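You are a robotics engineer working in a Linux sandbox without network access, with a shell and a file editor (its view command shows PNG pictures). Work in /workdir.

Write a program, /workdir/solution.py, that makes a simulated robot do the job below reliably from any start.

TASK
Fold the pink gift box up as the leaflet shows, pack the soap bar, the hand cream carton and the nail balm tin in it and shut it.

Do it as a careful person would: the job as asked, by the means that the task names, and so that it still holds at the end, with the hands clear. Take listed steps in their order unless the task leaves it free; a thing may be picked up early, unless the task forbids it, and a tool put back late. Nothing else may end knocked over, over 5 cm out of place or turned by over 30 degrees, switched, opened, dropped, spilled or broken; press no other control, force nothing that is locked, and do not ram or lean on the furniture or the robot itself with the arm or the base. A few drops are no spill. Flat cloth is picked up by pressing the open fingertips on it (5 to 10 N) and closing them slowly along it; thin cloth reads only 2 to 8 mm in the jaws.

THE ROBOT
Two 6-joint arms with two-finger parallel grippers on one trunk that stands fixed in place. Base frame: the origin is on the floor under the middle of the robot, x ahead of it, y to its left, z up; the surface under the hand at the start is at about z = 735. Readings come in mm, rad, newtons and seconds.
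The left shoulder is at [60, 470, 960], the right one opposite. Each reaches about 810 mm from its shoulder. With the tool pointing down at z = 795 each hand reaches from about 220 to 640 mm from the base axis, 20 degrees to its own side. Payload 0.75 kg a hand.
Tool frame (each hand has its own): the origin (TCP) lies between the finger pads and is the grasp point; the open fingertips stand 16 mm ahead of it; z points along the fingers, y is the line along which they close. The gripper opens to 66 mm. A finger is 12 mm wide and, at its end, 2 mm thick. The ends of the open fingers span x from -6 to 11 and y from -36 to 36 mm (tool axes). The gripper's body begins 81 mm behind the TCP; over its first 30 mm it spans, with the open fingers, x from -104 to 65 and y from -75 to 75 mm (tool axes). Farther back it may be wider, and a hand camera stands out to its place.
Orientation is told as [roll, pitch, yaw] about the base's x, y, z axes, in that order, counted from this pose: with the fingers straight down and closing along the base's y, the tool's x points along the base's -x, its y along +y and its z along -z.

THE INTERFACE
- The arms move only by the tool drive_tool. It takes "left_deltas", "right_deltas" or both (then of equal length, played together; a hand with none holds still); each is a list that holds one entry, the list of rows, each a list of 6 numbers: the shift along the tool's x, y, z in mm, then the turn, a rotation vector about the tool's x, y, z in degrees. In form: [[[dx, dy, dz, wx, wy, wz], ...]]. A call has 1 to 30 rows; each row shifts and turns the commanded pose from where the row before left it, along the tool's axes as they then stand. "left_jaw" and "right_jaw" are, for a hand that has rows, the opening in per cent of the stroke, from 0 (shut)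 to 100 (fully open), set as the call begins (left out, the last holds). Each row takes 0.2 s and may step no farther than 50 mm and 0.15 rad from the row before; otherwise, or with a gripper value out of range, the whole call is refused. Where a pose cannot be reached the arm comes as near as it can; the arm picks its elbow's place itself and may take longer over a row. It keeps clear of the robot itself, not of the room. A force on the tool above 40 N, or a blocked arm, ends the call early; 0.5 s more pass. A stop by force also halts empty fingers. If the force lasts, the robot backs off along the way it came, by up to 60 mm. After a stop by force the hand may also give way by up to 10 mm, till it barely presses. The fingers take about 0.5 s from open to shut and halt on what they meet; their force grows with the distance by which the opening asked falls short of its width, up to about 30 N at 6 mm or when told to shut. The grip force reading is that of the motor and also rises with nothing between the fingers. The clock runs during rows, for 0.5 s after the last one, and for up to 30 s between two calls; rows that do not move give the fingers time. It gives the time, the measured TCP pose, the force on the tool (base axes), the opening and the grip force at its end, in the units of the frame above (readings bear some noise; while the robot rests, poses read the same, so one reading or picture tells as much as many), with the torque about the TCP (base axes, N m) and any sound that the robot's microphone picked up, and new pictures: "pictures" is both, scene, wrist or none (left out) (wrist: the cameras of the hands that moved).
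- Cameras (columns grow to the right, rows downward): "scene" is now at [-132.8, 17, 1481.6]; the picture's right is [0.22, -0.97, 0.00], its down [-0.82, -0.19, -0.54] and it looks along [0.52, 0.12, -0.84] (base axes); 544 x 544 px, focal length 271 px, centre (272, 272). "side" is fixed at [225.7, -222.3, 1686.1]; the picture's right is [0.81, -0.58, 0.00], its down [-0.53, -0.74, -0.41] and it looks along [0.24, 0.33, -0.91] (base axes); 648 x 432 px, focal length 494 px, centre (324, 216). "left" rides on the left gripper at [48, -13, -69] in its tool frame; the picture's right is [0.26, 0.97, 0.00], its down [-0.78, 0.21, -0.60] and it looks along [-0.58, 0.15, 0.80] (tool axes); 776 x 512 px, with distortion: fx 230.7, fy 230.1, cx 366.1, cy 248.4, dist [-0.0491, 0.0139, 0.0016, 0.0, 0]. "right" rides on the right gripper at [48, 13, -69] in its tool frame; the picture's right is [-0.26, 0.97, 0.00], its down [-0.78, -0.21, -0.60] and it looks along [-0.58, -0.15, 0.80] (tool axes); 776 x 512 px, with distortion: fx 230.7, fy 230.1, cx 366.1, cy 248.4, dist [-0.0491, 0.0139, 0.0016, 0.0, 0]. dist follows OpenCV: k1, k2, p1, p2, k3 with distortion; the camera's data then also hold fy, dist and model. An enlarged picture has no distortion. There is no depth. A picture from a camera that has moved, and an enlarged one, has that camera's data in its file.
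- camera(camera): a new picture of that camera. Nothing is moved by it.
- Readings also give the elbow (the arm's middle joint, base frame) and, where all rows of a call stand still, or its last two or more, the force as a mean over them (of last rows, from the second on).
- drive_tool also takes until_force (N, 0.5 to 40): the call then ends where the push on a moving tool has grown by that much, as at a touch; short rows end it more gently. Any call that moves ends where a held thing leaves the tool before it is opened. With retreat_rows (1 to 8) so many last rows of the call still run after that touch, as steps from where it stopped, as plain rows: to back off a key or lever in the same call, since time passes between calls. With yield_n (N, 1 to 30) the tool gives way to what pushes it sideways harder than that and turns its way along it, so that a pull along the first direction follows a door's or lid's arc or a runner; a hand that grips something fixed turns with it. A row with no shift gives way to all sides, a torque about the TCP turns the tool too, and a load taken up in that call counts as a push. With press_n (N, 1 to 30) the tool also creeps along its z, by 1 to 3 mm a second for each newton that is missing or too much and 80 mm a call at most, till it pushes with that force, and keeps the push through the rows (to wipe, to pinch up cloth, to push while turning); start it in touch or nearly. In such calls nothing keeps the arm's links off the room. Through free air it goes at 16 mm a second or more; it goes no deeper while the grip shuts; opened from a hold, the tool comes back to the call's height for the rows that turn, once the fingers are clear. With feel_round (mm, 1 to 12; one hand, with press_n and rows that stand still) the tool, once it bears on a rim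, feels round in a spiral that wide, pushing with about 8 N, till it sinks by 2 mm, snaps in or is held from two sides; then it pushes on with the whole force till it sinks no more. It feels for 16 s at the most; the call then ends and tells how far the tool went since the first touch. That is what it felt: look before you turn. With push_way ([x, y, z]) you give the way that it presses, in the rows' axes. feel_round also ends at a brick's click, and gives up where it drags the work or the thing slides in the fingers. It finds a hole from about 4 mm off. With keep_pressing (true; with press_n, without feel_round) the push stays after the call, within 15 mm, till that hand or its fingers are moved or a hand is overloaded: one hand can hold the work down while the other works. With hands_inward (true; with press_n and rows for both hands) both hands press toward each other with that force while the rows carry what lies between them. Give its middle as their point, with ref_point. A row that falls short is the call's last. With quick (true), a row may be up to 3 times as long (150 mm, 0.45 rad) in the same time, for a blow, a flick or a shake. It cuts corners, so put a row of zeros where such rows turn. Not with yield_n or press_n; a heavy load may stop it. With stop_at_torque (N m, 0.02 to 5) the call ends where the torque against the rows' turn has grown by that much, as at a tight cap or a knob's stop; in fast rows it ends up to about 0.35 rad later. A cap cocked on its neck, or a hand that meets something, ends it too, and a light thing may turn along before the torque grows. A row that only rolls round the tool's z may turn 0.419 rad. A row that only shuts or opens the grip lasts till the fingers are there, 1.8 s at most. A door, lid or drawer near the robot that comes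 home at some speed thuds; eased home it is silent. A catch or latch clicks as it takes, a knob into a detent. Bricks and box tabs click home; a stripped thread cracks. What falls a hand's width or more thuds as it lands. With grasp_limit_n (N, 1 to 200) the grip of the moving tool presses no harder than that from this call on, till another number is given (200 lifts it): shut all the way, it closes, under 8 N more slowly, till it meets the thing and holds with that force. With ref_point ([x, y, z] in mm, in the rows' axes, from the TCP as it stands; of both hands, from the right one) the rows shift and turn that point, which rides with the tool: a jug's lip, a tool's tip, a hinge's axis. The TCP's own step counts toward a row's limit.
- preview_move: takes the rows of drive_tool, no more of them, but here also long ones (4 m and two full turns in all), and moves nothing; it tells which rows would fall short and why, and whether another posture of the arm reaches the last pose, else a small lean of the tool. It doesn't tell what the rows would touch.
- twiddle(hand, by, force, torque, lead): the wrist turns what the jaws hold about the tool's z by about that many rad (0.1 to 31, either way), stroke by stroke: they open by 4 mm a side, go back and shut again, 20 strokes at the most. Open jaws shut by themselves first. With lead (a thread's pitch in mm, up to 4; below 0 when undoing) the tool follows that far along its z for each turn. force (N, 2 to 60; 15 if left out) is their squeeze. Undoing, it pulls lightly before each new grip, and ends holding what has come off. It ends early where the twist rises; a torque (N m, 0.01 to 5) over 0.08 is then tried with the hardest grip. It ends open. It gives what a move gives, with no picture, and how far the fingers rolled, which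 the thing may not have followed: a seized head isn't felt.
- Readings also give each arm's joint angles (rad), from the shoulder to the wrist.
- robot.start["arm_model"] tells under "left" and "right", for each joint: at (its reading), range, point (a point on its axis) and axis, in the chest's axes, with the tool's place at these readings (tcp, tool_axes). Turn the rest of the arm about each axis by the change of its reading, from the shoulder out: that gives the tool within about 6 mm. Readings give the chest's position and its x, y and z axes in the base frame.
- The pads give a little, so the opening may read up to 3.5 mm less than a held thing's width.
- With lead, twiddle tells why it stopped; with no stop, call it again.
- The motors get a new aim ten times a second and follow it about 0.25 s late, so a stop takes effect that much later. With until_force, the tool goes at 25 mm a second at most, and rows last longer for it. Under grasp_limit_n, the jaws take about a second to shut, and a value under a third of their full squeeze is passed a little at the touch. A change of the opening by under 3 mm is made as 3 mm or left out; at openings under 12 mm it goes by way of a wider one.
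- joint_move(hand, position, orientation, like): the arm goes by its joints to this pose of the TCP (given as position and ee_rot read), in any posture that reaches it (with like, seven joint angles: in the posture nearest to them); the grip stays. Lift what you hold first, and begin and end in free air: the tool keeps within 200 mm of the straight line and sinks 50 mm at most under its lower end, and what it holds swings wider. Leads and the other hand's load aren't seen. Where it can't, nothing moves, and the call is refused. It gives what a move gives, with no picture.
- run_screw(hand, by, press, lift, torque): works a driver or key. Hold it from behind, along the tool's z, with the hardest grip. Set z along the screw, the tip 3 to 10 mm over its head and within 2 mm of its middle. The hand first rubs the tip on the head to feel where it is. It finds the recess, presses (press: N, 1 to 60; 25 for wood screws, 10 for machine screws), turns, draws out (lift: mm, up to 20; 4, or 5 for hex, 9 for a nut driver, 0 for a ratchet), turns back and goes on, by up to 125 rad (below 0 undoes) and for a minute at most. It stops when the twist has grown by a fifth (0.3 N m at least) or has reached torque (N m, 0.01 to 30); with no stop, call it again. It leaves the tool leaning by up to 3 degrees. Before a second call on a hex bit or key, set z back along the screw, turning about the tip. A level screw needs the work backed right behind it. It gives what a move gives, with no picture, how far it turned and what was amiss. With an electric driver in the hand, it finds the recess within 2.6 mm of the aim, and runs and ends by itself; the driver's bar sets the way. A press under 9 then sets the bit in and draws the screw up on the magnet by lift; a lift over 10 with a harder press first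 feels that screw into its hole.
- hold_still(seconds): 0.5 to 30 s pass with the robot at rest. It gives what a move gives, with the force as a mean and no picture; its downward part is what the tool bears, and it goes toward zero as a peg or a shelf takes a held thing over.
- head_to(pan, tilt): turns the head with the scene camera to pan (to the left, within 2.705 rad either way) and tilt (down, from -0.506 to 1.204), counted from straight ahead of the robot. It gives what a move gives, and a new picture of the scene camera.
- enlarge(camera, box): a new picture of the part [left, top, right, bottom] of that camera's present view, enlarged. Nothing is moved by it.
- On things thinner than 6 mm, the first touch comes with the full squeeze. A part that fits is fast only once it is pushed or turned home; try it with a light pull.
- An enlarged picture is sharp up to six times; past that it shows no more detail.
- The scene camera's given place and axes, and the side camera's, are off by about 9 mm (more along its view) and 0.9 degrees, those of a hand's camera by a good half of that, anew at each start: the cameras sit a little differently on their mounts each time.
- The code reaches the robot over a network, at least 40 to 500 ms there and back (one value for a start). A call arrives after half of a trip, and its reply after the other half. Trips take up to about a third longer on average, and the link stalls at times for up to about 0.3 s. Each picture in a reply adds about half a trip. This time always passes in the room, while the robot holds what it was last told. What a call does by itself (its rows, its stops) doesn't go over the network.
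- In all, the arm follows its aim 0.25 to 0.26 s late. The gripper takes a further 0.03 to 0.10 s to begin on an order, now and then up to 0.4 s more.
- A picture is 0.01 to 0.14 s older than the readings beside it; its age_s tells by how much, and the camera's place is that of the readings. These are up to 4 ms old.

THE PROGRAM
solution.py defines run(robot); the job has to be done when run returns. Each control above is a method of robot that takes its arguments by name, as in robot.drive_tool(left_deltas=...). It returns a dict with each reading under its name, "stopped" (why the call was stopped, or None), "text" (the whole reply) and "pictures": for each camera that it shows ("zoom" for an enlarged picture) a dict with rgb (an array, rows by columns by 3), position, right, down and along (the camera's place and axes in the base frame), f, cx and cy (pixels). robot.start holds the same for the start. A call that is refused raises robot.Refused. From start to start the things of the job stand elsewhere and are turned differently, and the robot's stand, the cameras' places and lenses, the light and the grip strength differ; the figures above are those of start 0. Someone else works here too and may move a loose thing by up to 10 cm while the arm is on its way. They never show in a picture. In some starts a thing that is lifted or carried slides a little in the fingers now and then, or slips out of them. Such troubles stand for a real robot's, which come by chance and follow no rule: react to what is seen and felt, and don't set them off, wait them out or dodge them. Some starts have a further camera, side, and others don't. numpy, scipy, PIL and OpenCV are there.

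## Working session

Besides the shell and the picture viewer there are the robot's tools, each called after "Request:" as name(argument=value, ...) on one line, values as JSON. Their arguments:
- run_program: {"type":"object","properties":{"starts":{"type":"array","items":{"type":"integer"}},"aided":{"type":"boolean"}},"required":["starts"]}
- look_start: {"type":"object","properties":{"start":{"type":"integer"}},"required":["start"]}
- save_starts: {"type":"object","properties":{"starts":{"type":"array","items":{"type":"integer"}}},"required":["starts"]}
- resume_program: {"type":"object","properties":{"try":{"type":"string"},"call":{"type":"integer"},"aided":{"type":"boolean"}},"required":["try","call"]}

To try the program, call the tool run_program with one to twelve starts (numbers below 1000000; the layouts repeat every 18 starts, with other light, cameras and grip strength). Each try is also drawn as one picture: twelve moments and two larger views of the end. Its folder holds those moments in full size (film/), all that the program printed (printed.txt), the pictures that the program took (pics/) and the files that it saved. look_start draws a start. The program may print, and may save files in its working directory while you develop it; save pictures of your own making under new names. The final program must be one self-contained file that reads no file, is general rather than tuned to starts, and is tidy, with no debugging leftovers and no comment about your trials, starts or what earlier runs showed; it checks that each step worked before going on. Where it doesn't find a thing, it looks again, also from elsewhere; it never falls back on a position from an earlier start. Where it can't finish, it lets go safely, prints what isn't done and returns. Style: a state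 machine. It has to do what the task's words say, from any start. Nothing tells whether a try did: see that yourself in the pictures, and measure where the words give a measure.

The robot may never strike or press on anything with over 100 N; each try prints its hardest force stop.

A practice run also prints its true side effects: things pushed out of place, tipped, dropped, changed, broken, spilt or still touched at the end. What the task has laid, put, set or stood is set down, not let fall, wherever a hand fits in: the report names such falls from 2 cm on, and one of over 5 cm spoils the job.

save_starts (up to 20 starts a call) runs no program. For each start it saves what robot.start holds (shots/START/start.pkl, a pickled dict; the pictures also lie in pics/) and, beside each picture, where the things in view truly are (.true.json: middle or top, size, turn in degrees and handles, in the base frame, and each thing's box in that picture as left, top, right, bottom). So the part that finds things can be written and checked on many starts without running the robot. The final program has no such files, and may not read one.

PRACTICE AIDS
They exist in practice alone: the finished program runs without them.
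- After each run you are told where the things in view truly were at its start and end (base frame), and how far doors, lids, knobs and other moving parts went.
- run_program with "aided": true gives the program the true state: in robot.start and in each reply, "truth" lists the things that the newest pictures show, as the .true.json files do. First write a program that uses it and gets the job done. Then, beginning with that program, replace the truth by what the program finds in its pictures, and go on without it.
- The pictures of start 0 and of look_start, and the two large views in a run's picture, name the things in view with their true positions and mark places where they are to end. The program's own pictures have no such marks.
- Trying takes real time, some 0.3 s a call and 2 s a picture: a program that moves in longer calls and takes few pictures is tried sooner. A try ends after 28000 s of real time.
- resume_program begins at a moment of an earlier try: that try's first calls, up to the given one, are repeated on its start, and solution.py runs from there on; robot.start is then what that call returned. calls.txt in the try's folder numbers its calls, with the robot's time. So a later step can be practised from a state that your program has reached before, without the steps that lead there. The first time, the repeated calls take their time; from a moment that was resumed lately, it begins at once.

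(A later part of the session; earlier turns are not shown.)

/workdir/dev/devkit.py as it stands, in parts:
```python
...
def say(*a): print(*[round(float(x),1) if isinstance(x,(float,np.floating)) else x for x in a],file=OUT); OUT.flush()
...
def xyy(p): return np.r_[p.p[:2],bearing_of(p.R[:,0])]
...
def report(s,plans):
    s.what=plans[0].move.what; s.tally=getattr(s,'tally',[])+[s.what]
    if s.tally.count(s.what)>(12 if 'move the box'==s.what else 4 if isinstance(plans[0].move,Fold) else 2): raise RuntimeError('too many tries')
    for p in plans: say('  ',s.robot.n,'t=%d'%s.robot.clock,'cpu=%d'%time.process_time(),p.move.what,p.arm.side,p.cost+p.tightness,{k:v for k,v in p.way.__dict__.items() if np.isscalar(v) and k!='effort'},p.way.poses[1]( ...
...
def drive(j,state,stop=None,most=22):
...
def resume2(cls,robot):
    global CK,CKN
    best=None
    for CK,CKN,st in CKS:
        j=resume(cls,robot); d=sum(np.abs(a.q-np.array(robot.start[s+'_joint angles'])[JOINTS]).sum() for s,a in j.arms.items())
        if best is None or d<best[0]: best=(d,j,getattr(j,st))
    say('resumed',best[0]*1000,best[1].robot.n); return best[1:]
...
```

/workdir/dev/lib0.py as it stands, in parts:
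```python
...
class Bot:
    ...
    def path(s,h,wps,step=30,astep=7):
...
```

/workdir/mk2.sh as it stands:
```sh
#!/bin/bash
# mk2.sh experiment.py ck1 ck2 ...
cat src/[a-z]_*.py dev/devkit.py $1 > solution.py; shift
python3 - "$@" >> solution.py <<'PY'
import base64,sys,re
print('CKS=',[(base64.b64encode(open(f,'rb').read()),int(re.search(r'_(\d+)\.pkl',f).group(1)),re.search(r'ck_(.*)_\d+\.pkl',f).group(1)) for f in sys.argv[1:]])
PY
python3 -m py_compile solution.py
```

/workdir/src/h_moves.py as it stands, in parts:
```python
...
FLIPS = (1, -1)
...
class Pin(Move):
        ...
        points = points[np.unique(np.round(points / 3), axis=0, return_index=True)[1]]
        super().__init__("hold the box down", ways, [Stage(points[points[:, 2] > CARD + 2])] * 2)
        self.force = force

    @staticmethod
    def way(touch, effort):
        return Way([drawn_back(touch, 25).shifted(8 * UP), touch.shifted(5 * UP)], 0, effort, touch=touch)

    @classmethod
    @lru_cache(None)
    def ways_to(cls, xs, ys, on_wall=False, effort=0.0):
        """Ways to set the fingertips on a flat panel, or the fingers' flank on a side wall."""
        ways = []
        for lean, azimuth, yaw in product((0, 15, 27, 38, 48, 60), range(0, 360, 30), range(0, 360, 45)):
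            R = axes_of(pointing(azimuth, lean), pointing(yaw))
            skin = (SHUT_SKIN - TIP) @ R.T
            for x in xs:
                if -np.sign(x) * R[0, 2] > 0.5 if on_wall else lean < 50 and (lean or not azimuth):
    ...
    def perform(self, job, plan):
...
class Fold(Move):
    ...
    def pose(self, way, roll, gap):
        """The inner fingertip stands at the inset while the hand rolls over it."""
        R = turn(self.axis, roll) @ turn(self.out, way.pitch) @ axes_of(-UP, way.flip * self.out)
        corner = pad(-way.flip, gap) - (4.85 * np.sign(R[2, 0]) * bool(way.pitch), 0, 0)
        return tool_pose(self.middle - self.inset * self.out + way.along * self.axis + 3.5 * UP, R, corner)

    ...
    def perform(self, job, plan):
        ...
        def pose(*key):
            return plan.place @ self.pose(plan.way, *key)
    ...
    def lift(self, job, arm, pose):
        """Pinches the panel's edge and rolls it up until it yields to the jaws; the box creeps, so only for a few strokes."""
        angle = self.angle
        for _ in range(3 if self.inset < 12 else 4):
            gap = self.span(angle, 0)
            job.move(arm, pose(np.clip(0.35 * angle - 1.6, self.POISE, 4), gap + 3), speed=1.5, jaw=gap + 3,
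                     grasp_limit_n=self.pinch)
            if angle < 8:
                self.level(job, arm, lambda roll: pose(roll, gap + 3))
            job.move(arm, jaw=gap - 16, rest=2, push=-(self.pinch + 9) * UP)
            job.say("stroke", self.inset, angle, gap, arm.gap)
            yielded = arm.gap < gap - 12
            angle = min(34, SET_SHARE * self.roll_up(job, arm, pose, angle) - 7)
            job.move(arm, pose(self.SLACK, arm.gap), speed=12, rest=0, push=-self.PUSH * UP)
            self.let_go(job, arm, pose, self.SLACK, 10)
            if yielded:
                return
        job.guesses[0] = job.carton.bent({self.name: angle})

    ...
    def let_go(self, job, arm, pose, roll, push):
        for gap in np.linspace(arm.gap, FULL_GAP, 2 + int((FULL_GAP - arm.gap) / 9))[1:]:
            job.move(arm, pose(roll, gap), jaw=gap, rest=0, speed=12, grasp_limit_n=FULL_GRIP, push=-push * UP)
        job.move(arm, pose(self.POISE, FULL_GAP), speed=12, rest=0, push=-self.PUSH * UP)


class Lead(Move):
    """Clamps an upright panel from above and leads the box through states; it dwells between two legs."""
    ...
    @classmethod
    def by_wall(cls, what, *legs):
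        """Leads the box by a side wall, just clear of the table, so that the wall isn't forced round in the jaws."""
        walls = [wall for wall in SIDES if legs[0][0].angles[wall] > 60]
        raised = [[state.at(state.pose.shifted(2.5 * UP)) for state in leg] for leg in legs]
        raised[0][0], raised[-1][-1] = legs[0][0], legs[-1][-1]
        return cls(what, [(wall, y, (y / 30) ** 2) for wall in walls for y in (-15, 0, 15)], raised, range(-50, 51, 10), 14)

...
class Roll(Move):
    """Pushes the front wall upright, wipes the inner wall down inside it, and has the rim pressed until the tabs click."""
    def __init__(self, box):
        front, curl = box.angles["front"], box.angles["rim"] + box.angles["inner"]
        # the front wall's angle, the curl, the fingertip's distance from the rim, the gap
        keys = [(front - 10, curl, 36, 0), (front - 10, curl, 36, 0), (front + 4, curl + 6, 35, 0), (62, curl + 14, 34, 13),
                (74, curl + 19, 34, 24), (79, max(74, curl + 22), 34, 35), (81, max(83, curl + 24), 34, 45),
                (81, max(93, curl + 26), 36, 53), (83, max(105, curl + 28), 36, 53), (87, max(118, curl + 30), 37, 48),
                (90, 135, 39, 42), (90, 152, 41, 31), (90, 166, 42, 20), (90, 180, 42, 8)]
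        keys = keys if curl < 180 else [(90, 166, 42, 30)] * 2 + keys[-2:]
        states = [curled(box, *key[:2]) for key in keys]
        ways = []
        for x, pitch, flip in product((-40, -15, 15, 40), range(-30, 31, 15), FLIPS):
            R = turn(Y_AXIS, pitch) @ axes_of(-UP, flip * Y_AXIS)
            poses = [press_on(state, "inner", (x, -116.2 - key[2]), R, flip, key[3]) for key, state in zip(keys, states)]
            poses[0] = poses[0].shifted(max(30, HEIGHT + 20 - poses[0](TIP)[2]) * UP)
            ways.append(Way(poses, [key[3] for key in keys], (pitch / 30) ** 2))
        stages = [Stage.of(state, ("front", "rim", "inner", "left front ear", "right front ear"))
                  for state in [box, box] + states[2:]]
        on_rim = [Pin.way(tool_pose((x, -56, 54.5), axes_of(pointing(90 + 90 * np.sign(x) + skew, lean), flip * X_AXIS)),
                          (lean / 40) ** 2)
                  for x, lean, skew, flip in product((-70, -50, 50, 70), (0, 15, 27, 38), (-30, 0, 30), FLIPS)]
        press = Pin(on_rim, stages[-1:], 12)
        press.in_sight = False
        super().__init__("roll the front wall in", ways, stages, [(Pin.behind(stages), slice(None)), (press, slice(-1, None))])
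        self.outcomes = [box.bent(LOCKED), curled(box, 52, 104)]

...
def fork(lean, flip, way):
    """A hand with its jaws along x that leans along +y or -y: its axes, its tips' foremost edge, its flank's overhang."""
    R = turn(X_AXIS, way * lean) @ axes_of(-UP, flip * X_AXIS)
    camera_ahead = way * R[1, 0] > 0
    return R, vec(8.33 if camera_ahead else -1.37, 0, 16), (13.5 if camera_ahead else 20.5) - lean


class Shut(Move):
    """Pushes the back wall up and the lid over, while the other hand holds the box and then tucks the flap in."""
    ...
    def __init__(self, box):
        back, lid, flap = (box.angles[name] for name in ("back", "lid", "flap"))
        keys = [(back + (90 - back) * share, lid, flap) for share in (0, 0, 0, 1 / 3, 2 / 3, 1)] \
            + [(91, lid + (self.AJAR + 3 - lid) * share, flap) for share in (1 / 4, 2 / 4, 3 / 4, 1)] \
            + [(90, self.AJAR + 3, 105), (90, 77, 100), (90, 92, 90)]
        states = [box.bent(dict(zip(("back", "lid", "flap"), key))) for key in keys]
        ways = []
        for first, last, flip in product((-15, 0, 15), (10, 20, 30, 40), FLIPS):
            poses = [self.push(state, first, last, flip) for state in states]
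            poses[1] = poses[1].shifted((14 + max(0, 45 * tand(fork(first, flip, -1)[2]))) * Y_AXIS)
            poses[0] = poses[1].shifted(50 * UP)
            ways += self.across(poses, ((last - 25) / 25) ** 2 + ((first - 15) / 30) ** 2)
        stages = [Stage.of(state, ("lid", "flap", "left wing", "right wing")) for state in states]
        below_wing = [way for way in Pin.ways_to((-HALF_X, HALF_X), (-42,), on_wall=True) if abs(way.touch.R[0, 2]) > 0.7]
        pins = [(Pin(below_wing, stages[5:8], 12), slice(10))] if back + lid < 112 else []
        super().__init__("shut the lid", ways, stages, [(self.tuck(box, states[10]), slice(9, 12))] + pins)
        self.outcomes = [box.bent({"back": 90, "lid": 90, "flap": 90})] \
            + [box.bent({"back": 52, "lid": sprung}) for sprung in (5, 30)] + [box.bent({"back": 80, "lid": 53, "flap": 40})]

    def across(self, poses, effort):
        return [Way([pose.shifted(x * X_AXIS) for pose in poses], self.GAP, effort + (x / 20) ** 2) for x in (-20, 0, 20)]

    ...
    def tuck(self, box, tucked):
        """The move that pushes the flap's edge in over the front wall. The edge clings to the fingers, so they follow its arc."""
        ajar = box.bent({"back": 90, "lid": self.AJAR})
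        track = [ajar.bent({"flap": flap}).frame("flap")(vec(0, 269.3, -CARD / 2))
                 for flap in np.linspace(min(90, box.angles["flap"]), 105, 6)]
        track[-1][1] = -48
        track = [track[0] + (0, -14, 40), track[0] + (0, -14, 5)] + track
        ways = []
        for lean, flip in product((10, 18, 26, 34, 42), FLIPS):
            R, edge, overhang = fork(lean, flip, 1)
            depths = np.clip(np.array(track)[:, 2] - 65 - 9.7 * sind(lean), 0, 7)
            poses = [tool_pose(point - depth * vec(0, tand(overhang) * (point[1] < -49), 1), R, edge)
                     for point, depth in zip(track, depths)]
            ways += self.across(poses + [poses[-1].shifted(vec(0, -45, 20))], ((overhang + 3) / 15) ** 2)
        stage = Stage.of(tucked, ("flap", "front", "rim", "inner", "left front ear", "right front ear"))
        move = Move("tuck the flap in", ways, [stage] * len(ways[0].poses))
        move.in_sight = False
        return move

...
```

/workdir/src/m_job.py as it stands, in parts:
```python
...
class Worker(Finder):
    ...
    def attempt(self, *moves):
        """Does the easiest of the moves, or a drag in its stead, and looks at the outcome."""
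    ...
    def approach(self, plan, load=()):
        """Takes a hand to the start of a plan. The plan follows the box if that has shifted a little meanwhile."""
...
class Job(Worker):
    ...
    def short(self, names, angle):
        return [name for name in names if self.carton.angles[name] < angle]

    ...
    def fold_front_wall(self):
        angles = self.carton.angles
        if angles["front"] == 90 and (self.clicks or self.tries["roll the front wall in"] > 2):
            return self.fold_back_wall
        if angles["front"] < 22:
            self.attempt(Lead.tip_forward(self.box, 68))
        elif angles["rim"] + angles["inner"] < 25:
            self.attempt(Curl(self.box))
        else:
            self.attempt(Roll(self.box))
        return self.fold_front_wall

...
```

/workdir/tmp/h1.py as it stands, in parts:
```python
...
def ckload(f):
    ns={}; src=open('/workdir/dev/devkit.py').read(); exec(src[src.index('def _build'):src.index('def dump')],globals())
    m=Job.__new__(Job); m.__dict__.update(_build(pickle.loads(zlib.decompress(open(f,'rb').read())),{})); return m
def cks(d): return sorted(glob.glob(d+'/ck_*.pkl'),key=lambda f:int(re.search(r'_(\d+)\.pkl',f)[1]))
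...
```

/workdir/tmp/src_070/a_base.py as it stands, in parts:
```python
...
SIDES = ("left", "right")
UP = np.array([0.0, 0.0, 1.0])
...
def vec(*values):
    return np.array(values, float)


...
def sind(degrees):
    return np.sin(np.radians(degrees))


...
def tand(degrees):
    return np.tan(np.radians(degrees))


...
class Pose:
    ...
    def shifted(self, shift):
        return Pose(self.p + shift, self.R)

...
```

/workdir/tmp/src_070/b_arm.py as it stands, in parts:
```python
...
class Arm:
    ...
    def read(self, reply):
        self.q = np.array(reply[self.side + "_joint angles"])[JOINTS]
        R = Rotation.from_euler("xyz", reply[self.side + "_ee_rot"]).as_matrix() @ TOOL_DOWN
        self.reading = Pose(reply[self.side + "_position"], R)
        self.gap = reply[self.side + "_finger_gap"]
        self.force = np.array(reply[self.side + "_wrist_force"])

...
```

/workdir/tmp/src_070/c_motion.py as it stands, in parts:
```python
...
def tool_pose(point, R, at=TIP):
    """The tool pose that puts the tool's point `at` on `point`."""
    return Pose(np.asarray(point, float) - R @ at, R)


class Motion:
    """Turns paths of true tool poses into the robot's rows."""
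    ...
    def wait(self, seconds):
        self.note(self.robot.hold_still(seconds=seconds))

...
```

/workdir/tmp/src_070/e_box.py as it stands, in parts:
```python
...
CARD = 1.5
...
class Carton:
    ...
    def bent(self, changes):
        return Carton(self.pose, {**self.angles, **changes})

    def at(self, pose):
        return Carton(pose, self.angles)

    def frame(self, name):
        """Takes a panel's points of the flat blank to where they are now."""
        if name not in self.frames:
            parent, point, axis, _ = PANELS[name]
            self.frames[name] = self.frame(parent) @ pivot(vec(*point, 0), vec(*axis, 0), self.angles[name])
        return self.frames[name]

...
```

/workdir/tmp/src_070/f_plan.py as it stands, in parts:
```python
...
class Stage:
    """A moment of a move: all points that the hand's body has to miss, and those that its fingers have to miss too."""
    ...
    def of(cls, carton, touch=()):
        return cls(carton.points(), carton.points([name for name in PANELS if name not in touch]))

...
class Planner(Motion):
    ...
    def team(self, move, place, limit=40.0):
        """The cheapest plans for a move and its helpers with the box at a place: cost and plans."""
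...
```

```bash
cd /workdir; cat > tmp/ed.py <<'EOF'
import sys; sys.path.insert(0,'dev'); from sub import sub
H='src/h_moves.py'
sub(H,'job.guesses[0] = job.carton.bent({self.name: angle})','job.guesses.insert(0, job.carton.bent({self.name: angle}))')
a=open(H).read(); i=a.index('    def by_wall('); j=a.index('    @classmethod\n    def tip_forward')
a=a[:i]+'''    def by_wall(cls, what, *legs, walls=SIDES):
        """Leads the box by a side wall, which it holds square, and just clear of the table, which would twist it in the jaws."""
        box, last = legs[0][0], legs[-1][-1]
        square = {wall: 91 for wall in walls if box.angles[wall] > 60}
        legs = [[state.bent(square).at(state.pose.shifted(2.5 * UP)) for state in leg] for leg in legs]
        legs[0][0], legs[-1][-1] = box, last.bent(square)
        move = cls(what, [(wall, y, (y / 30) ** 2) for wall in square for y in (-15, 0, 15)], legs, range(-50, 51, 10), 14)
        move.outcomes = [last.bent(dict.fromkeys(square, 87)), last]
        return move

    @classmethod
    def square(cls, box, wall):
        return cls.by_wall("square a side wall", [box, box], [box, box], walls=[wall])

'''+a[j:]
i=a.index("        # the front wall's angle, the curl"); j=a.index('        keys = keys if curl < 180')
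a=a[:i]+'''        # the front wall's angle, the least curl, the least added curl, the fingertip's distance from the rim, the gap
        keys = [(front - 10, 0, 0, 36, 0), (front - 10, 0, 0, 36, 0), (front + 4, 0, 6, 35, 0), (62, 0, 14, 34, 13),
                (74, 0, 19, 34, 24), (79, 74, 22, 34, 35), (81, 83, 24, 34, 46), (81, 93, 26, 36, 56), (83, 105, 28, 36, 64),
                (87, 118, 30, 37, 58), (90, 135, 0, 39, 47), (90, 152, 0, 41, 34), (90, 166, 0, 42, 21), (90, 180, 0, 42, 8)]
        firm = np.clip(curl / 50, 1, 1.4)  # the farther it is curled, the harder the fingertip must bear on it to drag it along
        keys = [(wall, max(least, curl + firm * added), reach / firm ** (least < 90), gap)
                for wall, least, added, reach, gap in keys]
'''+a[j:]
i=a.index('        ajar = box.bent({"back": 90'); j=a.index('        stage = Stage.of(tucked')
a=a[:i]+'''        ajar = box.bent({"back": 90, "lid": self.AJAR})
        track = [ajar.bent({"flap": flap}).frame("flap")(vec(0, 269.3, -CARD / 2))
                 for flap in np.linspace(min(90, box.angles["flap"]), 98, 5)]
        track = [track[0] + (0, -14, 40), track[0] + (0, -14, 5)] + track + [vec(0, -48, 80)]
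        ways = []
        for lean, flip in product((10, 18, 26, 34, 42), FLIPS):
            R, edge, overhang = fork(lean, flip, 1)
            depths = np.array(track)[:, 2] - 64 - 9.7 * sind(lean)
            depths[:-1] = np.minimum(depths[:-1], 7)
            poses = [tool_pose(point - depth * vec(0, tand(min(0, overhang)), 1), R, edge) for point, depth in zip(track, depths)]
            ways += self.across(poses + [poses[-1].shifted(vec(0, -45, 20))], ((overhang + 3) / 9) ** 2)
'''+a[j:]
a=a.replace('self.AJAR + 3','self.AJAR + 5')
open(H,'w').write(a)
J='src/m_job.py'
sub(J,'''        if angles["front"] < 22:
''','''        leaning = self.short(SIDES, 81)
        if leaning and self.tries["square a side wall"] < 3:
            self.attempt(*[Lead.square(self.box, wall) for wall in leaning])
        elif angles["front"] < 22:
''')
D='dev/devkit.py'
sub(D,"else 4 if isinstance(plans[0].move,Fold) else 2)","else 8 if isinstance(plans[0].move,Fold) else 3)")
EOF
python3 tmp/ed.py; cat tmp/x6.py; grep -n "def team" -A32 src/f_plan.py
```

```text
from h1 import *
from trk import load_shot
Motion.say=lambda *a:None
for n in (901,937):
    j=ckload(f'/workdir/runs/066_start55/ck_shut_lid_{n}.pkl'); m=Shut(j.box); c,ps=j.team(m,j.carton.pose); print(n,c)
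    for p in ps: print(p.move.what,p.arm.side,p.cost,p.way.poses[1].R[:,2]); print(np.array([q(TIP)[1:] for q in p.way.poses]).T)
207:    def team(self, move, place, limit=40.0):
208-        """The cheapest plans for a move and its helpers with the box at a place: cost and plans."""
209-        squeeze = (max(0, 8 - self.free(place(move.swept))) / 2.5) ** 2
210-        best = []
211-        for arm in (self.arms[side] for side in move.sides):
212-            helps = None
213-            works = (work for work in self.rank(move, place, arm)
214-                     if squeeze + work.cost < limit and squeeze + work.cost + self.tightness(work) < limit)
215-            for work in islice(works, 16):
216-                helps = helps or [self.rank(helper, place, self.other(arm)) for helper, _ in move.helpers]
217-                cost, plans = squeeze + work.cost + work.tightness, [work]
218-                for ranked, (_, stages) in zip(helps, move.helpers):
219-                    extra, plan = self.best(ranked, work.bulk[stages], (limit - cost) / 0.6)
220-                    cost, plans = cost + 0.6 * extra, plans + [plan]
221-                if cost < limit:
222-                    limit, best = cost, plans
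223-        return limit if best else np.inf, best
224-
225-    def route(self, arm, q, gap=None, load=()):
226-        """A joint path to a posture, as high as it takes, and the room that it lacks.
227-
228-        `load` has a held thing's points in the tool frame."""
229-        stage = Stage(self.carton.points() if self.carton else np.empty((0, 3)))
230-        other, widest = self.bulk(self.other(arm)), max(arm.gap, gap or 0)
231-
232-        def room(q):
233-            pose, bulk = arm.true_pose(q), self.bulk(arm, q, widest)
234-            rooms = [self.clearance(pose, widest, bulk, stage.everything[::6]), stage.room(pose, widest),
235-                     apart(bulk, other) - 5, pose(hand_points(round(widest)))[:, 2].min() - TABLE - 8]
236-            if len(load):
237-                rooms += [cdist(pose(load), stage.everything).min() - 8, self.free(pose(load)) - 5]
238-            return min(rooms)
239-
```

```bash
cd /workdir/tmp; cat > x6.py <<'EOF'
from h1 import *
Motion.say=lambda *a:None
for d in sorted(glob.glob('/workdir/runs/07[01]_start*')):
    fs=[f for f in cks(d) if 'shut' in f]; n=re.findall(r'(\d+) t=.* shut the lid',open(d+'/out.txt').read())
    if not n: continue
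    j=ckload(d+f'/ck_shut_lid_{n[0]}.pkl'); m=Shut(j.box); c,ps=j.team(m,j.carton.pose); R=ps[1].way.poses[1].R; lean=np.degrees(np.arcsin(R[1,2]))
    print(d[-2:],xyy(j.carton.pose).round(),'%.1f'%c,'push %.0f'%np.degrees(np.arcsin(-ps[0].way.poses[-1].R[1,2])),'lean %.0f ovh %.0f'%(lean,(13.5 if R[1,0]>0 else 20.5)-lean))
EOF
python3 x6.py; cd ..; cat > dev/e7.py <<'EOF'
def run(robot):
    j,st=resume2(Aided,robot)
    try:
        if j.robot.n==503: drive(j,st,'fold_back_wall')
        else:
            st(); j.__class__=Steps; old=Roll.perform
            def part(self,job,plan,pin,press):
                job.__class__=Aided
                pin.move.perform(job,pin); arm,poses=plan.arm,job.approach(plan); job.move(arm,poses[1],speed=8,free=True)
                for pose,gap in list(zip(poses,plan.way.gaps))[2:10]: job.move(arm,pose,speed=7,jaw=gap,rest=0)
                job.wait(3); job.let_go()
            Roll.perform=part; st(); Roll.perform=old; j.__class__=Steps; st()
    except Exception: say(traceback.format_exc()[-200:])
EOF
./mk2.sh dev/e7.py runs/071_start85/ck_fold_front_wall_503.pkl runs/071_start88/ck_fold_front_wall_428.pkl
```

```text
67 [338. 140. -60.] 4.6 push 40 lean 18 ovh -4
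70 [338. 108. -44.] 4.1 push 40 lean 18 ovh -4
71 [339. 138. -44.] 4.3 push 40 lean 18 ovh -4
72 [339.  78. -44.] 3.7 push 40 lean 18 ovh -4
73 [387. 106. -44.] 4.1 push 40 lean 26 ovh -12
74 [338.  11. -44.] 3.8 push 40 lean 18 ovh -4
75 [339.  11. -44.] 4.2 push 40 lean 18 ovh -4
76 [338.  76. -44.] 3.7 push 40 lean 18 ovh -4
78 [313.  72. -43.] 4.2 push 40 lean 18 ovh -4
80 [337. 205. -44.] 6.5 push 40 lean 34 ovh -14
82 [340.  13. -43.] 3.9 push 40 lean 18 ovh -4
83 [318.  14. -27.] 6.7 push 40 lean 26 ovh -5
84 [316. 141. -44.] 4.4 push 40 lean 18 ovh -4
86 [ 316.  -20. -139.] 4.1 push 40 lean 18 ovh -4
87 [364. 173. -44.] 3.9 push 40 lean 34 ovh -14
89 [338. 142. -44.] 4.4 push 40 lean 18 ovh -4
91 [361. 108. -45.] 4.1 push 40 lean 18 ovh -4
95 [337.  42. -44.] 3.7 push 40 lean 18 ovh -4
97 [362. 169. -44.] 4.2 push 40 lean 34 ovh -14
```

Request:
resume_program(try="071_start85", call=503, aided=true)

```text
start 85: the program ran to its end; ended at 1171 s after 54 calls; force stops 0; side effects: none; picture: runs/074_start85/film.png
truly, at the start (base frame, mm): pink gift box middle [274.0, 149.0, 736.0], turned -81.0 degrees; soap bar middle [547.0, -80.0, 750.0], turned 82.0 degrees; pink gift box inside top [275.0, 149.0, 737.0], turned -81.0 degrees; hand cream carton middle [526.0, 16.0, 751.0], turned 164.0 degrees; nail balm tin middle [460.0, -58.0, 749.0], turned 76.0 degrees; pink gift box right side middle [293.0, 38.0, 736.0], turned to 0.0 degrees (shut 90.0, open 0.0); pink gift box right back ear middle [376.0, 53.0, 736.0], turned to -0.0 degrees (shut 90.0, open 0.0); pink gift box right front ear middle [207.0, 25.0, 736.0], turned to 0.0 degrees (shut 90.0, open 0.0); gift goods tray middle [513.0, -34.0, 741.0], turned 76.0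 degrees; pink gift box back wall middle [359.0, 163.0, 736.0], turned to -0.0 degrees (shut 90.0, open 0.0); pink gift box right lid wing middle [460.0, 77.0, 736.0], turned to -0.1 degrees (shut 90.0, open 0.0); pink gift box lid middle [440.0, 177.0, 736.0], turned to 0.0 degrees (shut 90.0, open 0.0); pink gift box front wall middle [190.0, 135.0, 736.0], turned to 0.0 degrees (shut 90.0, open 0.0); pink gift box left back ear middle [340.0, 273.0, 736.0], turned to -0.0 degrees (shut 90.0, open 0.0); pink gift box left side middle [256.0, 260.0, 736.0], turned to -0.0 degrees (shut 90.0, open 0.0); pink gift box wall top middle [162.0, 130.0, 736.0], turned to 0.0 degrees (shut 90.0, open 0.0)
truly, at the end (base frame, mm): pink gift box middle [315.0, 36.0, 736.0], turned -10.0 degrees; soap bar middle [549.0, -80.0, 749.0], turned 81.0 degrees; pink gift box inside top [315.0, 37.0, 737.0], turned -10.0 degrees; hand cream carton middle [527.0, 16.0, 749.0], turned 163.0 degrees; nail balm tin middle [461.0, -57.0, 748.0], turned 75.0 degrees; pink gift box lid flap middle [356.0, 278.0, 736.0], turned to 0.3 degrees (shut 90.0, open 0.0); gift box leaflet middle [611.0, 423.0, 868.0], turned -39.0 degrees; pink gift box left lid wing middle [243.0, 221.0, 736.0], turned to 0.5 degrees (shut 90.0, open 0.0); pink gift box lid middle [343.0, 201.0, 736.0], turned to -0.1 degrees (shut 90.0, open 0.0); pink gift box right lid wing middle [444.0, 187.0, 736.0], turned to 0.2 degrees (shut 90.0, open 0.0); pink gift box back wall middle [329.0, 120.0, 736.0], turned to -0.0 degrees (shut 90.0, open 0.0); pink gift box left back ear middle [267.0, 103.0, 762.0], turned to 88.0 degrees (shut 90.0, open 0.0); pink gift box right back ear middle [383.0, 83.0, 762.0],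 turned to 87.9 degrees (shut 90.0, open 0.0); pink gift box wall top middle [305.0, -21.0, 788.0], turned to 87.9 degrees (shut 90.0, open 0.0)
truly, parts that move: pink gift box right side turns from 90 (shut) to 0 (open) degrees: 0 at the start, 0 to 90.6 on the way, 89.1 at the end; pink gift box right back ear turns from 90 (shut) to 0 (open) degrees: -0 at the start, -0 to 87.9 on the way, 87.9 at the end; pink gift box right front ear turns from 90 (shut) to 0 (open) degrees: 0 at the start, 0 to 92.8 on the way, 89.6 at the end; pink gift box back wall turns from 90 (shut) to 0 (open) degrees: -0 at the start, -0.1 to 0.9 on the way, -0 at the end; pink gift box right lid wing turns from 90 (shut) to 0 (open) degrees: -0.1 at the start, -0.1 to 0.2 on the way, 0.2 at the end; pink gift box lid turns from 90 (shut) to 0 (open) degrees: 0 at the start, -0.1 to 0 on the way, -0.1 at the end; pink gift box front wall turns from 90 (shut) to 0 (open) degrees: 0 at the start, 0 to 89.6 on the way, 89.5 at the end; pink gift box left back ear turns from 90 (shut) to 0 (open) degrees: -0 at the start, -0 to 88 on the way, 88 at the end
```

Request:
resume_program(try="071_start88", call=428, aided=true)

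```text
start 88: the program ran to its end; ended at 1067 s after 93 calls; force stops 0; side effects: gift box front is still touched; gift box inner is still touched; gift box back is still touched; picture: runs/075_start88/film.png
truly, at the start (base frame, mm): pink gift box middle [316.0, 256.0, 736.0], turned -66.0 degrees; soap bar middle [522.0, 39.0, 749.0], turned -71.0 degrees; pink gift box inside top [317.0, 256.0, 737.0], turned -66.0 degrees; hand cream carton middle [585.0, -36.0, 749.0], turned 11.0 degrees; nail balm tin middle [609.0, 59.0, 748.0], turned -77.0 degrees; pink gift box left lid wing middle [432.0, 418.0, 736.0], turned to 0.0 degrees (shut 90.0, open 0.0); pink gift box lid middle [470.0, 323.0, 736.0], turned to -0.0 degrees (shut 90.0, open 0.0); pink gift box back wall middle [394.0, 290.0, 736.0], turned to -0.0 degrees (shut 90.0, open 0.0); pink gift box left back ear middle [349.0, 392.0, 736.0], turned to 0.0 degrees (shut 90.0, open 0.0); pink gift box lid flap middle [541.0, 354.0, 736.0], turned to -0.0 degrees (shut 90.0, open 0.0); gift box leaflet middle [601.0, 528.0, 868.0], turned -40.0 degrees; pink gift box left side middle [271.0, 358.0, 736.0], turned to -0.0 degrees (shut 90.0, open 0.0); pink gift box right lid wing middle [513.0, 231.0, 736.0], turned to 0.0 degrees (shut 90.0, open 0.0); pink gift box right back ear middle [439.0, 188.0, 736.0], turned to 0.0 degrees (shut 90.0, open 0.0); pink gift box right side middle [361.0, 153.0, 736.0], turned to -0.0 degrees (shut 90.0, open 0.0); pink gift box front wall middle [237.0, 221.0, 736.0], turned to -0.0 degrees (shut 90.0, open 0.0)
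truly, at the end (base frame, mm): pink gift box middle [313.0, 78.0, 736.0], turned -12.0 degrees; soap bar middle [522.0, 39.0, 749.0], turned -71.0 degrees; pink gift box inside top [313.0, 79.0, 737.0], turned -12.0 degrees; hand cream carton middle [585.0, -36.0, 749.0], turned 11.0 degrees; nail balm tin middle [609.0, 59.0, 748.0], turned -77.0 degrees; pink gift box right front ear middle [357.0, 11.0, 763.0], turned to 89.6 degrees (shut 90.0, open 0.0); pink gift box left back ear middle [267.0, 147.0, 762.0], turned to 87.8 degrees (shut 90.0, open 0.0); pink gift box inner wall middle [302.0, 28.0, 764.0], turned to 91.3 degrees (shut 90.0, open 0.0); pink gift box front wall middle [301.0, 19.0, 763.0], turned to 89.2 degrees (shut 90.0, open 0.0); pink gift box wall top middle [301.0, 22.0, 789.0], turned to 80.4 degrees (shut 90.0, open 0.0); pink gift box back wall middle [330.0, 162.0, 736.0], turned to 0.4 degrees (shut 90.0, open 0.0); pink gift box right side middle [397.0, 61.0, 762.0], turned to 89.6 degrees (shut 90.0, open 0.0); pink gift box left side middle [228.0, 95.0, 762.0], turned to 89.9 degrees (shut 90.0, open 0.0); pink gift box left lid wing middle [247.0, 266.0, 736.0], turned to 0.3 degrees (shut 90.0, open 0.0); pink gift box left front ear middle [245.0, 33.0, 763.0], turned to 89.6 degrees (shut 90.0, open 0.0); pink gift box lid middle [346.0, 242.0, 736.0], turned to 0.0 degrees (shut 90.0, open 0.0)
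truly, parts that move: pink gift box left lid wing turns from 90 (shut) to 0 (open) degrees: 0 at the start, 0 to 0.3 on the way, 0.3 at the end; pink gift box lid turns from 90 (shut) to 0 (open) degrees: -0 at the start, -0 to -0 on the way, 0 at the end; pink gift box back wall turns from 90 (shut) to 0 (open) degrees: -0 at the start, -0 to 3.2 on the way, 0.4 at the end; pink gift box left back ear turns from 90 (shut) to 0 (open) degrees: 0 at the start, 0 to 91.7 on the way, 87.8 at the end; pink gift box lid flap turns from 90 (shut) to 0 (open) degrees: -0 at the start, -0 to -0 on the way, 0 at the end; pink gift box left side turns from 90 (shut) to 0 (open) degrees: -0 at the start, -0 to 90.4 on the way, 89.9 at the end; pink gift box right lid wing turns from 90 (shut) to 0 (open) degrees: 0 at the start, 0 to 0.3 on the way, 0.3 at the end; pink gift box right back ear turns from 90 (shut) to 0 (open) degrees: 0 at the start, 0 to 87.8 on the way, 87.7 at the end
```

```bash
cd /workdir; cut -c1-130 runs/074_start85/out.txt | sed -E 's/ +/ /g'; cut -c1-130 runs/075_start88/out.txt | sed -E 's/ +/ /g' | head -40
```

```text
resumed 4.0 503
square a side wall costs 0.6
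 503 t=0 cpu=0 square a side wall left 0.6 {} [95 0 35] [-0.2 -0.5]
 -> moved [-1.4 -1.1 0.4] 0.85 rig=88 | err [3.1 0.2 0.3] 
roll the front wall in costs 3.6
 517 t=1091 cpu=6 roll the front wall in right 0.0 {} [ 40 -130 57] [0. 0.]
 517 t=1091 cpu=6 hold the box down left 0.2 {} [-70 84 7] [-0.1 -0.2]
 517 t=1091 cpu=6 hold the box down left 2.7 {} [-70 -56 60] [ 0.2 -0.1]
 pinched gap 6.1 F [ 0. 2.1 -2.2]
SOUND 549 click, click
 -> moved [-0. -3.6 0.3] 0.76 fro=90 rim=90 inn=90 lef=90 | err [2.4 0.4 0. ] 
END 557 1165.7 13.0
resumed 0.0 428
bend the front wall's top costs 8.2
 428 t=0 cpu=16 bend the front wall's top right 8.1 {'flip': 1} [ -28 -133 50] [0.2 0. ]
 428 t=0 cpu=16 hold the box down left 0.2 {} [68 81 7] [-0.1 -0.2]
 hover 241 0.83 [ 3.6 -2. 0.1] err [2.6 0.3 0.1]
HALT 446 stopped in row 5 (right hand): the held thing left the tool; the commanded pose is now the measured one []
 bent gap 7.0 F [1.6 4.3 3.9]
 -> moved [ 4.1 -3.4 1. ] 0.73 fro=42 rim=38 | err [2.5 0.3 0.1] 
roll the front wall in costs 4.5
 457 t=968 cpu=25 roll the front wall in right 1.3 {} [ 40 -134 61] [0. 0.]
 457 t=968 cpu=25 hold the box down left 0.3 {} [-70 84 7] [-0.1 -0.2]
 457 t=968 cpu=25 hold the box down left 1.9 {} [-70 -56 60] [ 0.2 -0.1]
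 hover 441 0.69 [ 0.1 0.1 -0. ] err [2.7 0.4 0.1]
 -> moved [-2.1 5.6 -0.8] 0.88 fro=48 rim=70 | err [2.3 0.1 0.3] 
roll the front wall in costs 5.2
 482 t=1022 cpu=36 roll the front wall in right 1.7 {} [ 40 -95 63] [0. 0.]
 482 t=1022 cpu=36 hold the box down left 0.3 {} [-70 84 7] [-0.1 -0.2]
 482 t=1022 cpu=36 hold the box down left 2.5 {} [-70 -56 60] [ 0.2 -0.1]
 486 l [-69 83 9] [ 1.1 -0.6 -0.3] g0 [-1 1 2] [-2.2 -0.2 -0.3] fro=48 inn=19 lfe=87
 488 l [-67 82 5] [ 2.7 -1.7 1.9] g0 [-1 1 4] [-2.2 -0.2 -0.3] fro=48 inn=19 lfe=87
 493 r [ 38 -96 62] [-1.5 -1.2 -0.8] g0 [1 1 1] [-2.1 -0.4 -0.2] fro=48 rim=52 inn=19 lfe=87 rfe=87
 495 r [ 41 -74 65] [ 1.5 -0.5 -0.6] g0 [-2 -4 1] [-2.2 -0.4 -0.2] fro=56 rim=60 inn=19 lfe=87 rfe=87
 497 r [ 42 -67 61] [ 2.2 -1.2 -0.3] g13 [-2 -5 2] [-2.1 -0.5 -0.2] fro=67 rim=70 inn=22 lfe=88 rfe=88
 499 r [ 42 -59 57] [ 1.7 -1.5 -0.1] g24 [-2 -6 2] [-2.2 -0.3 -0.2] fro=80 rim=75 inn=23 lfe=89 rfe=89
 501 r [ 42 -59 52] [ 1.9 -1. -1.1] g35 [1 2 4] [-2.3 -0.3 -0.2] fro=84 rim=78 inn=28 lfe=89 rfe=89
 503 r [ 42 -62 55] [ 1.8 -0.1 3.1] g46 [3 5 0] [-2.2 -0.4 -0.2] fro=84 rim=75 inn=25 lfe=89 rfe=89
 505 r [ 42 -57 50] [ 1.5 -1.7 0.6] g56 [-2 -6 1] [-2.2 -0.4 -0.1] fro=89 rim=79 inn=25 lfe=90 rfe=91
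 507 r [ 41 -58 50] [1.3 0.3 3.4] g64 [2 6 0] [-2.4 -0.4 -0.3] fro=87 rim=78 inn=26 lfe=89 rfe=89
 509 r [ 41 -53 39] [ 0.9 -0.1 0.7] g58 [-1 -6 2] [-2.2 -0.2 -0.2] fro=89 rim=89 inn=29 lfe=91 rfe=92
 511 r [ 42 -49 27] [2. 1. 1.1] g47 [-1 -3 2] [-2.1 -0.3 -0.1] fro=89 rim=99 inn=34 lfe=90 rfe=90
 513 r [ 39 -49 18] [-1.4 2.3 1.1] g34 [0 2 3] [-3.1 -1.4 -0.7] fro=89 rim=100 inn=46 lfe=90 rfe=90
 515 r [ 41 -51 17] [0.9 2.8 4.9] g21 [ 2 7 -1] [-2.5 -0.7 -0.4] fro=90 rim=101 inn=58 lfe=90 rfe=90
 517 r [ 42 -54 18] [1.9 3.1 6.9] g12 [2 6 1] [-1.8 0.4 0.3] fro=89 rim=83 inn=88 lfe=90 rfe=90
 519 r [ 42 -54 18] [1.9 3.1 6.9] g11 [2 2 1] [-1.9 0.5 0.3] fro=90 rim=80 inn=92 lfe=90 rfe=90
 521 r [ 42 -55 17] [1.7 2.5 6.3] g12 [2 4 1] [-1.9 0.4 0.3] fro=89 rim=80 inn=91 lfe=90 rfe=90
 pinched gap 11.7 F [2. 4.5 0.8]
 ~~~~~~~~~~~~~~~~~~~~~^^^^^^^^^^^^^^
 File "solution.py", line 1512, in perform
 raise Trouble("the front wall isn't between the jaws")
<run_path>.Trouble: the front wall isn't between the jaws
```

```bash
cd /workdir && ls && wc -l src/* && grep -n "arm.gap" src/h_moves.py && cat final.py && cat dry.sh && cat mk.sh
```

```text
__pycache__
dev
dry.sh
drysum.py
final.py
lg.sh
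mk.sh
mk2.sh
old
ov.sh
pics
runs
sheet.py
shots
solution.py
src
start0
tmp
   161 src/a_base.py
   142 src/b_arm.py
   111 src/c_motion.py
    53 src/d_finger.py
   143 src/e_box.py
   281 src/f_plan.py
   208 src/g_scene.py
   512 src/h_moves.py
   105 src/i_pack.py
   191 src/j_track.py
   158 src/k_watch.py
    88 src/l_find.py
   262 src/m_job.py
  2415 total
157:        self.inset = (self.middle - (plan.place.inv() @ arm.true_pose())(pad(-plan.way.flip, arm.gap))) @ self.out
172:            job.say("stroke", self.inset, angle, gap, arm.gap)
173:            yielded = arm.gap < gap - 12
175:            job.move(arm, pose(self.SLACK, arm.gap), speed=12, rest=0, push=-self.PUSH * UP)
183:        outer = max(pad(1, arm.gap), pad(-1, arm.gap), key=lambda tip: rolled(self.ROLL)(tip)[2])
195:        while angle > 12 and self.span(angle, 0) > arm.gap + 3.5:
212:                if arm.gap > gap + 13:
213:                    job.say("jammed", angle, gap, arm.gap)
222:        for gap in np.linspace(arm.gap, FULL_GAP, 2 + int((FULL_GAP - arm.gap) / 9))[1:]:
412:        if not 3 < arm.gap < 10:
"""Builds the clean solution.py from src/."""
import glob,re,ast,sys
text=''.join(open(f).read() for f in sorted(glob.glob('/workdir/src/[a-z]_*.py')))
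text=''.join(l for l in text.splitlines(True) if not re.match(r'\s*(job|self)\.(say|probe|report|seen|hovered|measured)\(',l))
ast.parse(text)
open(sys.argv[1] if len(sys.argv)>1 else '/workdir/solution.py','w').write(text)
words=re.findall(r'\w+',text)
from collections import Counter
n=Counter(words)
names={x.name for x in ast.walk(ast.parse(text)) if isinstance(x,(ast.FunctionDef,ast.ClassDef))}|{x.id for x in ast.walk(ast.parse(text)) if isinstance(x,ast.Name)}|{x.attr for x in ast.walk(ast.parse(text)) if isinstance(x,ast.Attribute) and isinstance(x.ctx,ast.Store)}|{(x.asname or x.name) for x in ast.walk(ast.parse(text)) if isinstance(x,ast.alias)}
import builtins
print(len(text.splitlines()),'lines; longest',max(map(len,text.splitlines())),'; once only:',sorted(k for k in names if n[k]==1 and not hasattr(builtins,k)))
#!/bin/bash
export OMP_NUM_THREADS=1 OPENBLAS_NUM_THREADS=1
echo ${@:-$(seq 0 17)} | tr ' ' '\n' | xargs -P2 -I{} timeout 900 python3 /workdir/dev/fake.py {}
#!/bin/bash
# mk.sh experiment.py [checkpoint.pkl]
cat src/[a-z]_*.py dev/devkit.py $1 > solution.py
if [ -n "$2" ]; then python3 -c "
import base64,sys,re
f='$2'; n=re.search(r'_(\d+)\.pkl',f).group(1)
print('CK=',base64.b64encode(open(f,'rb').read())); print('CKN=',n); print(f,'call',n,file=sys.stderr)" >> solution.py; fi
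python3 -m py_compile solution.py
```

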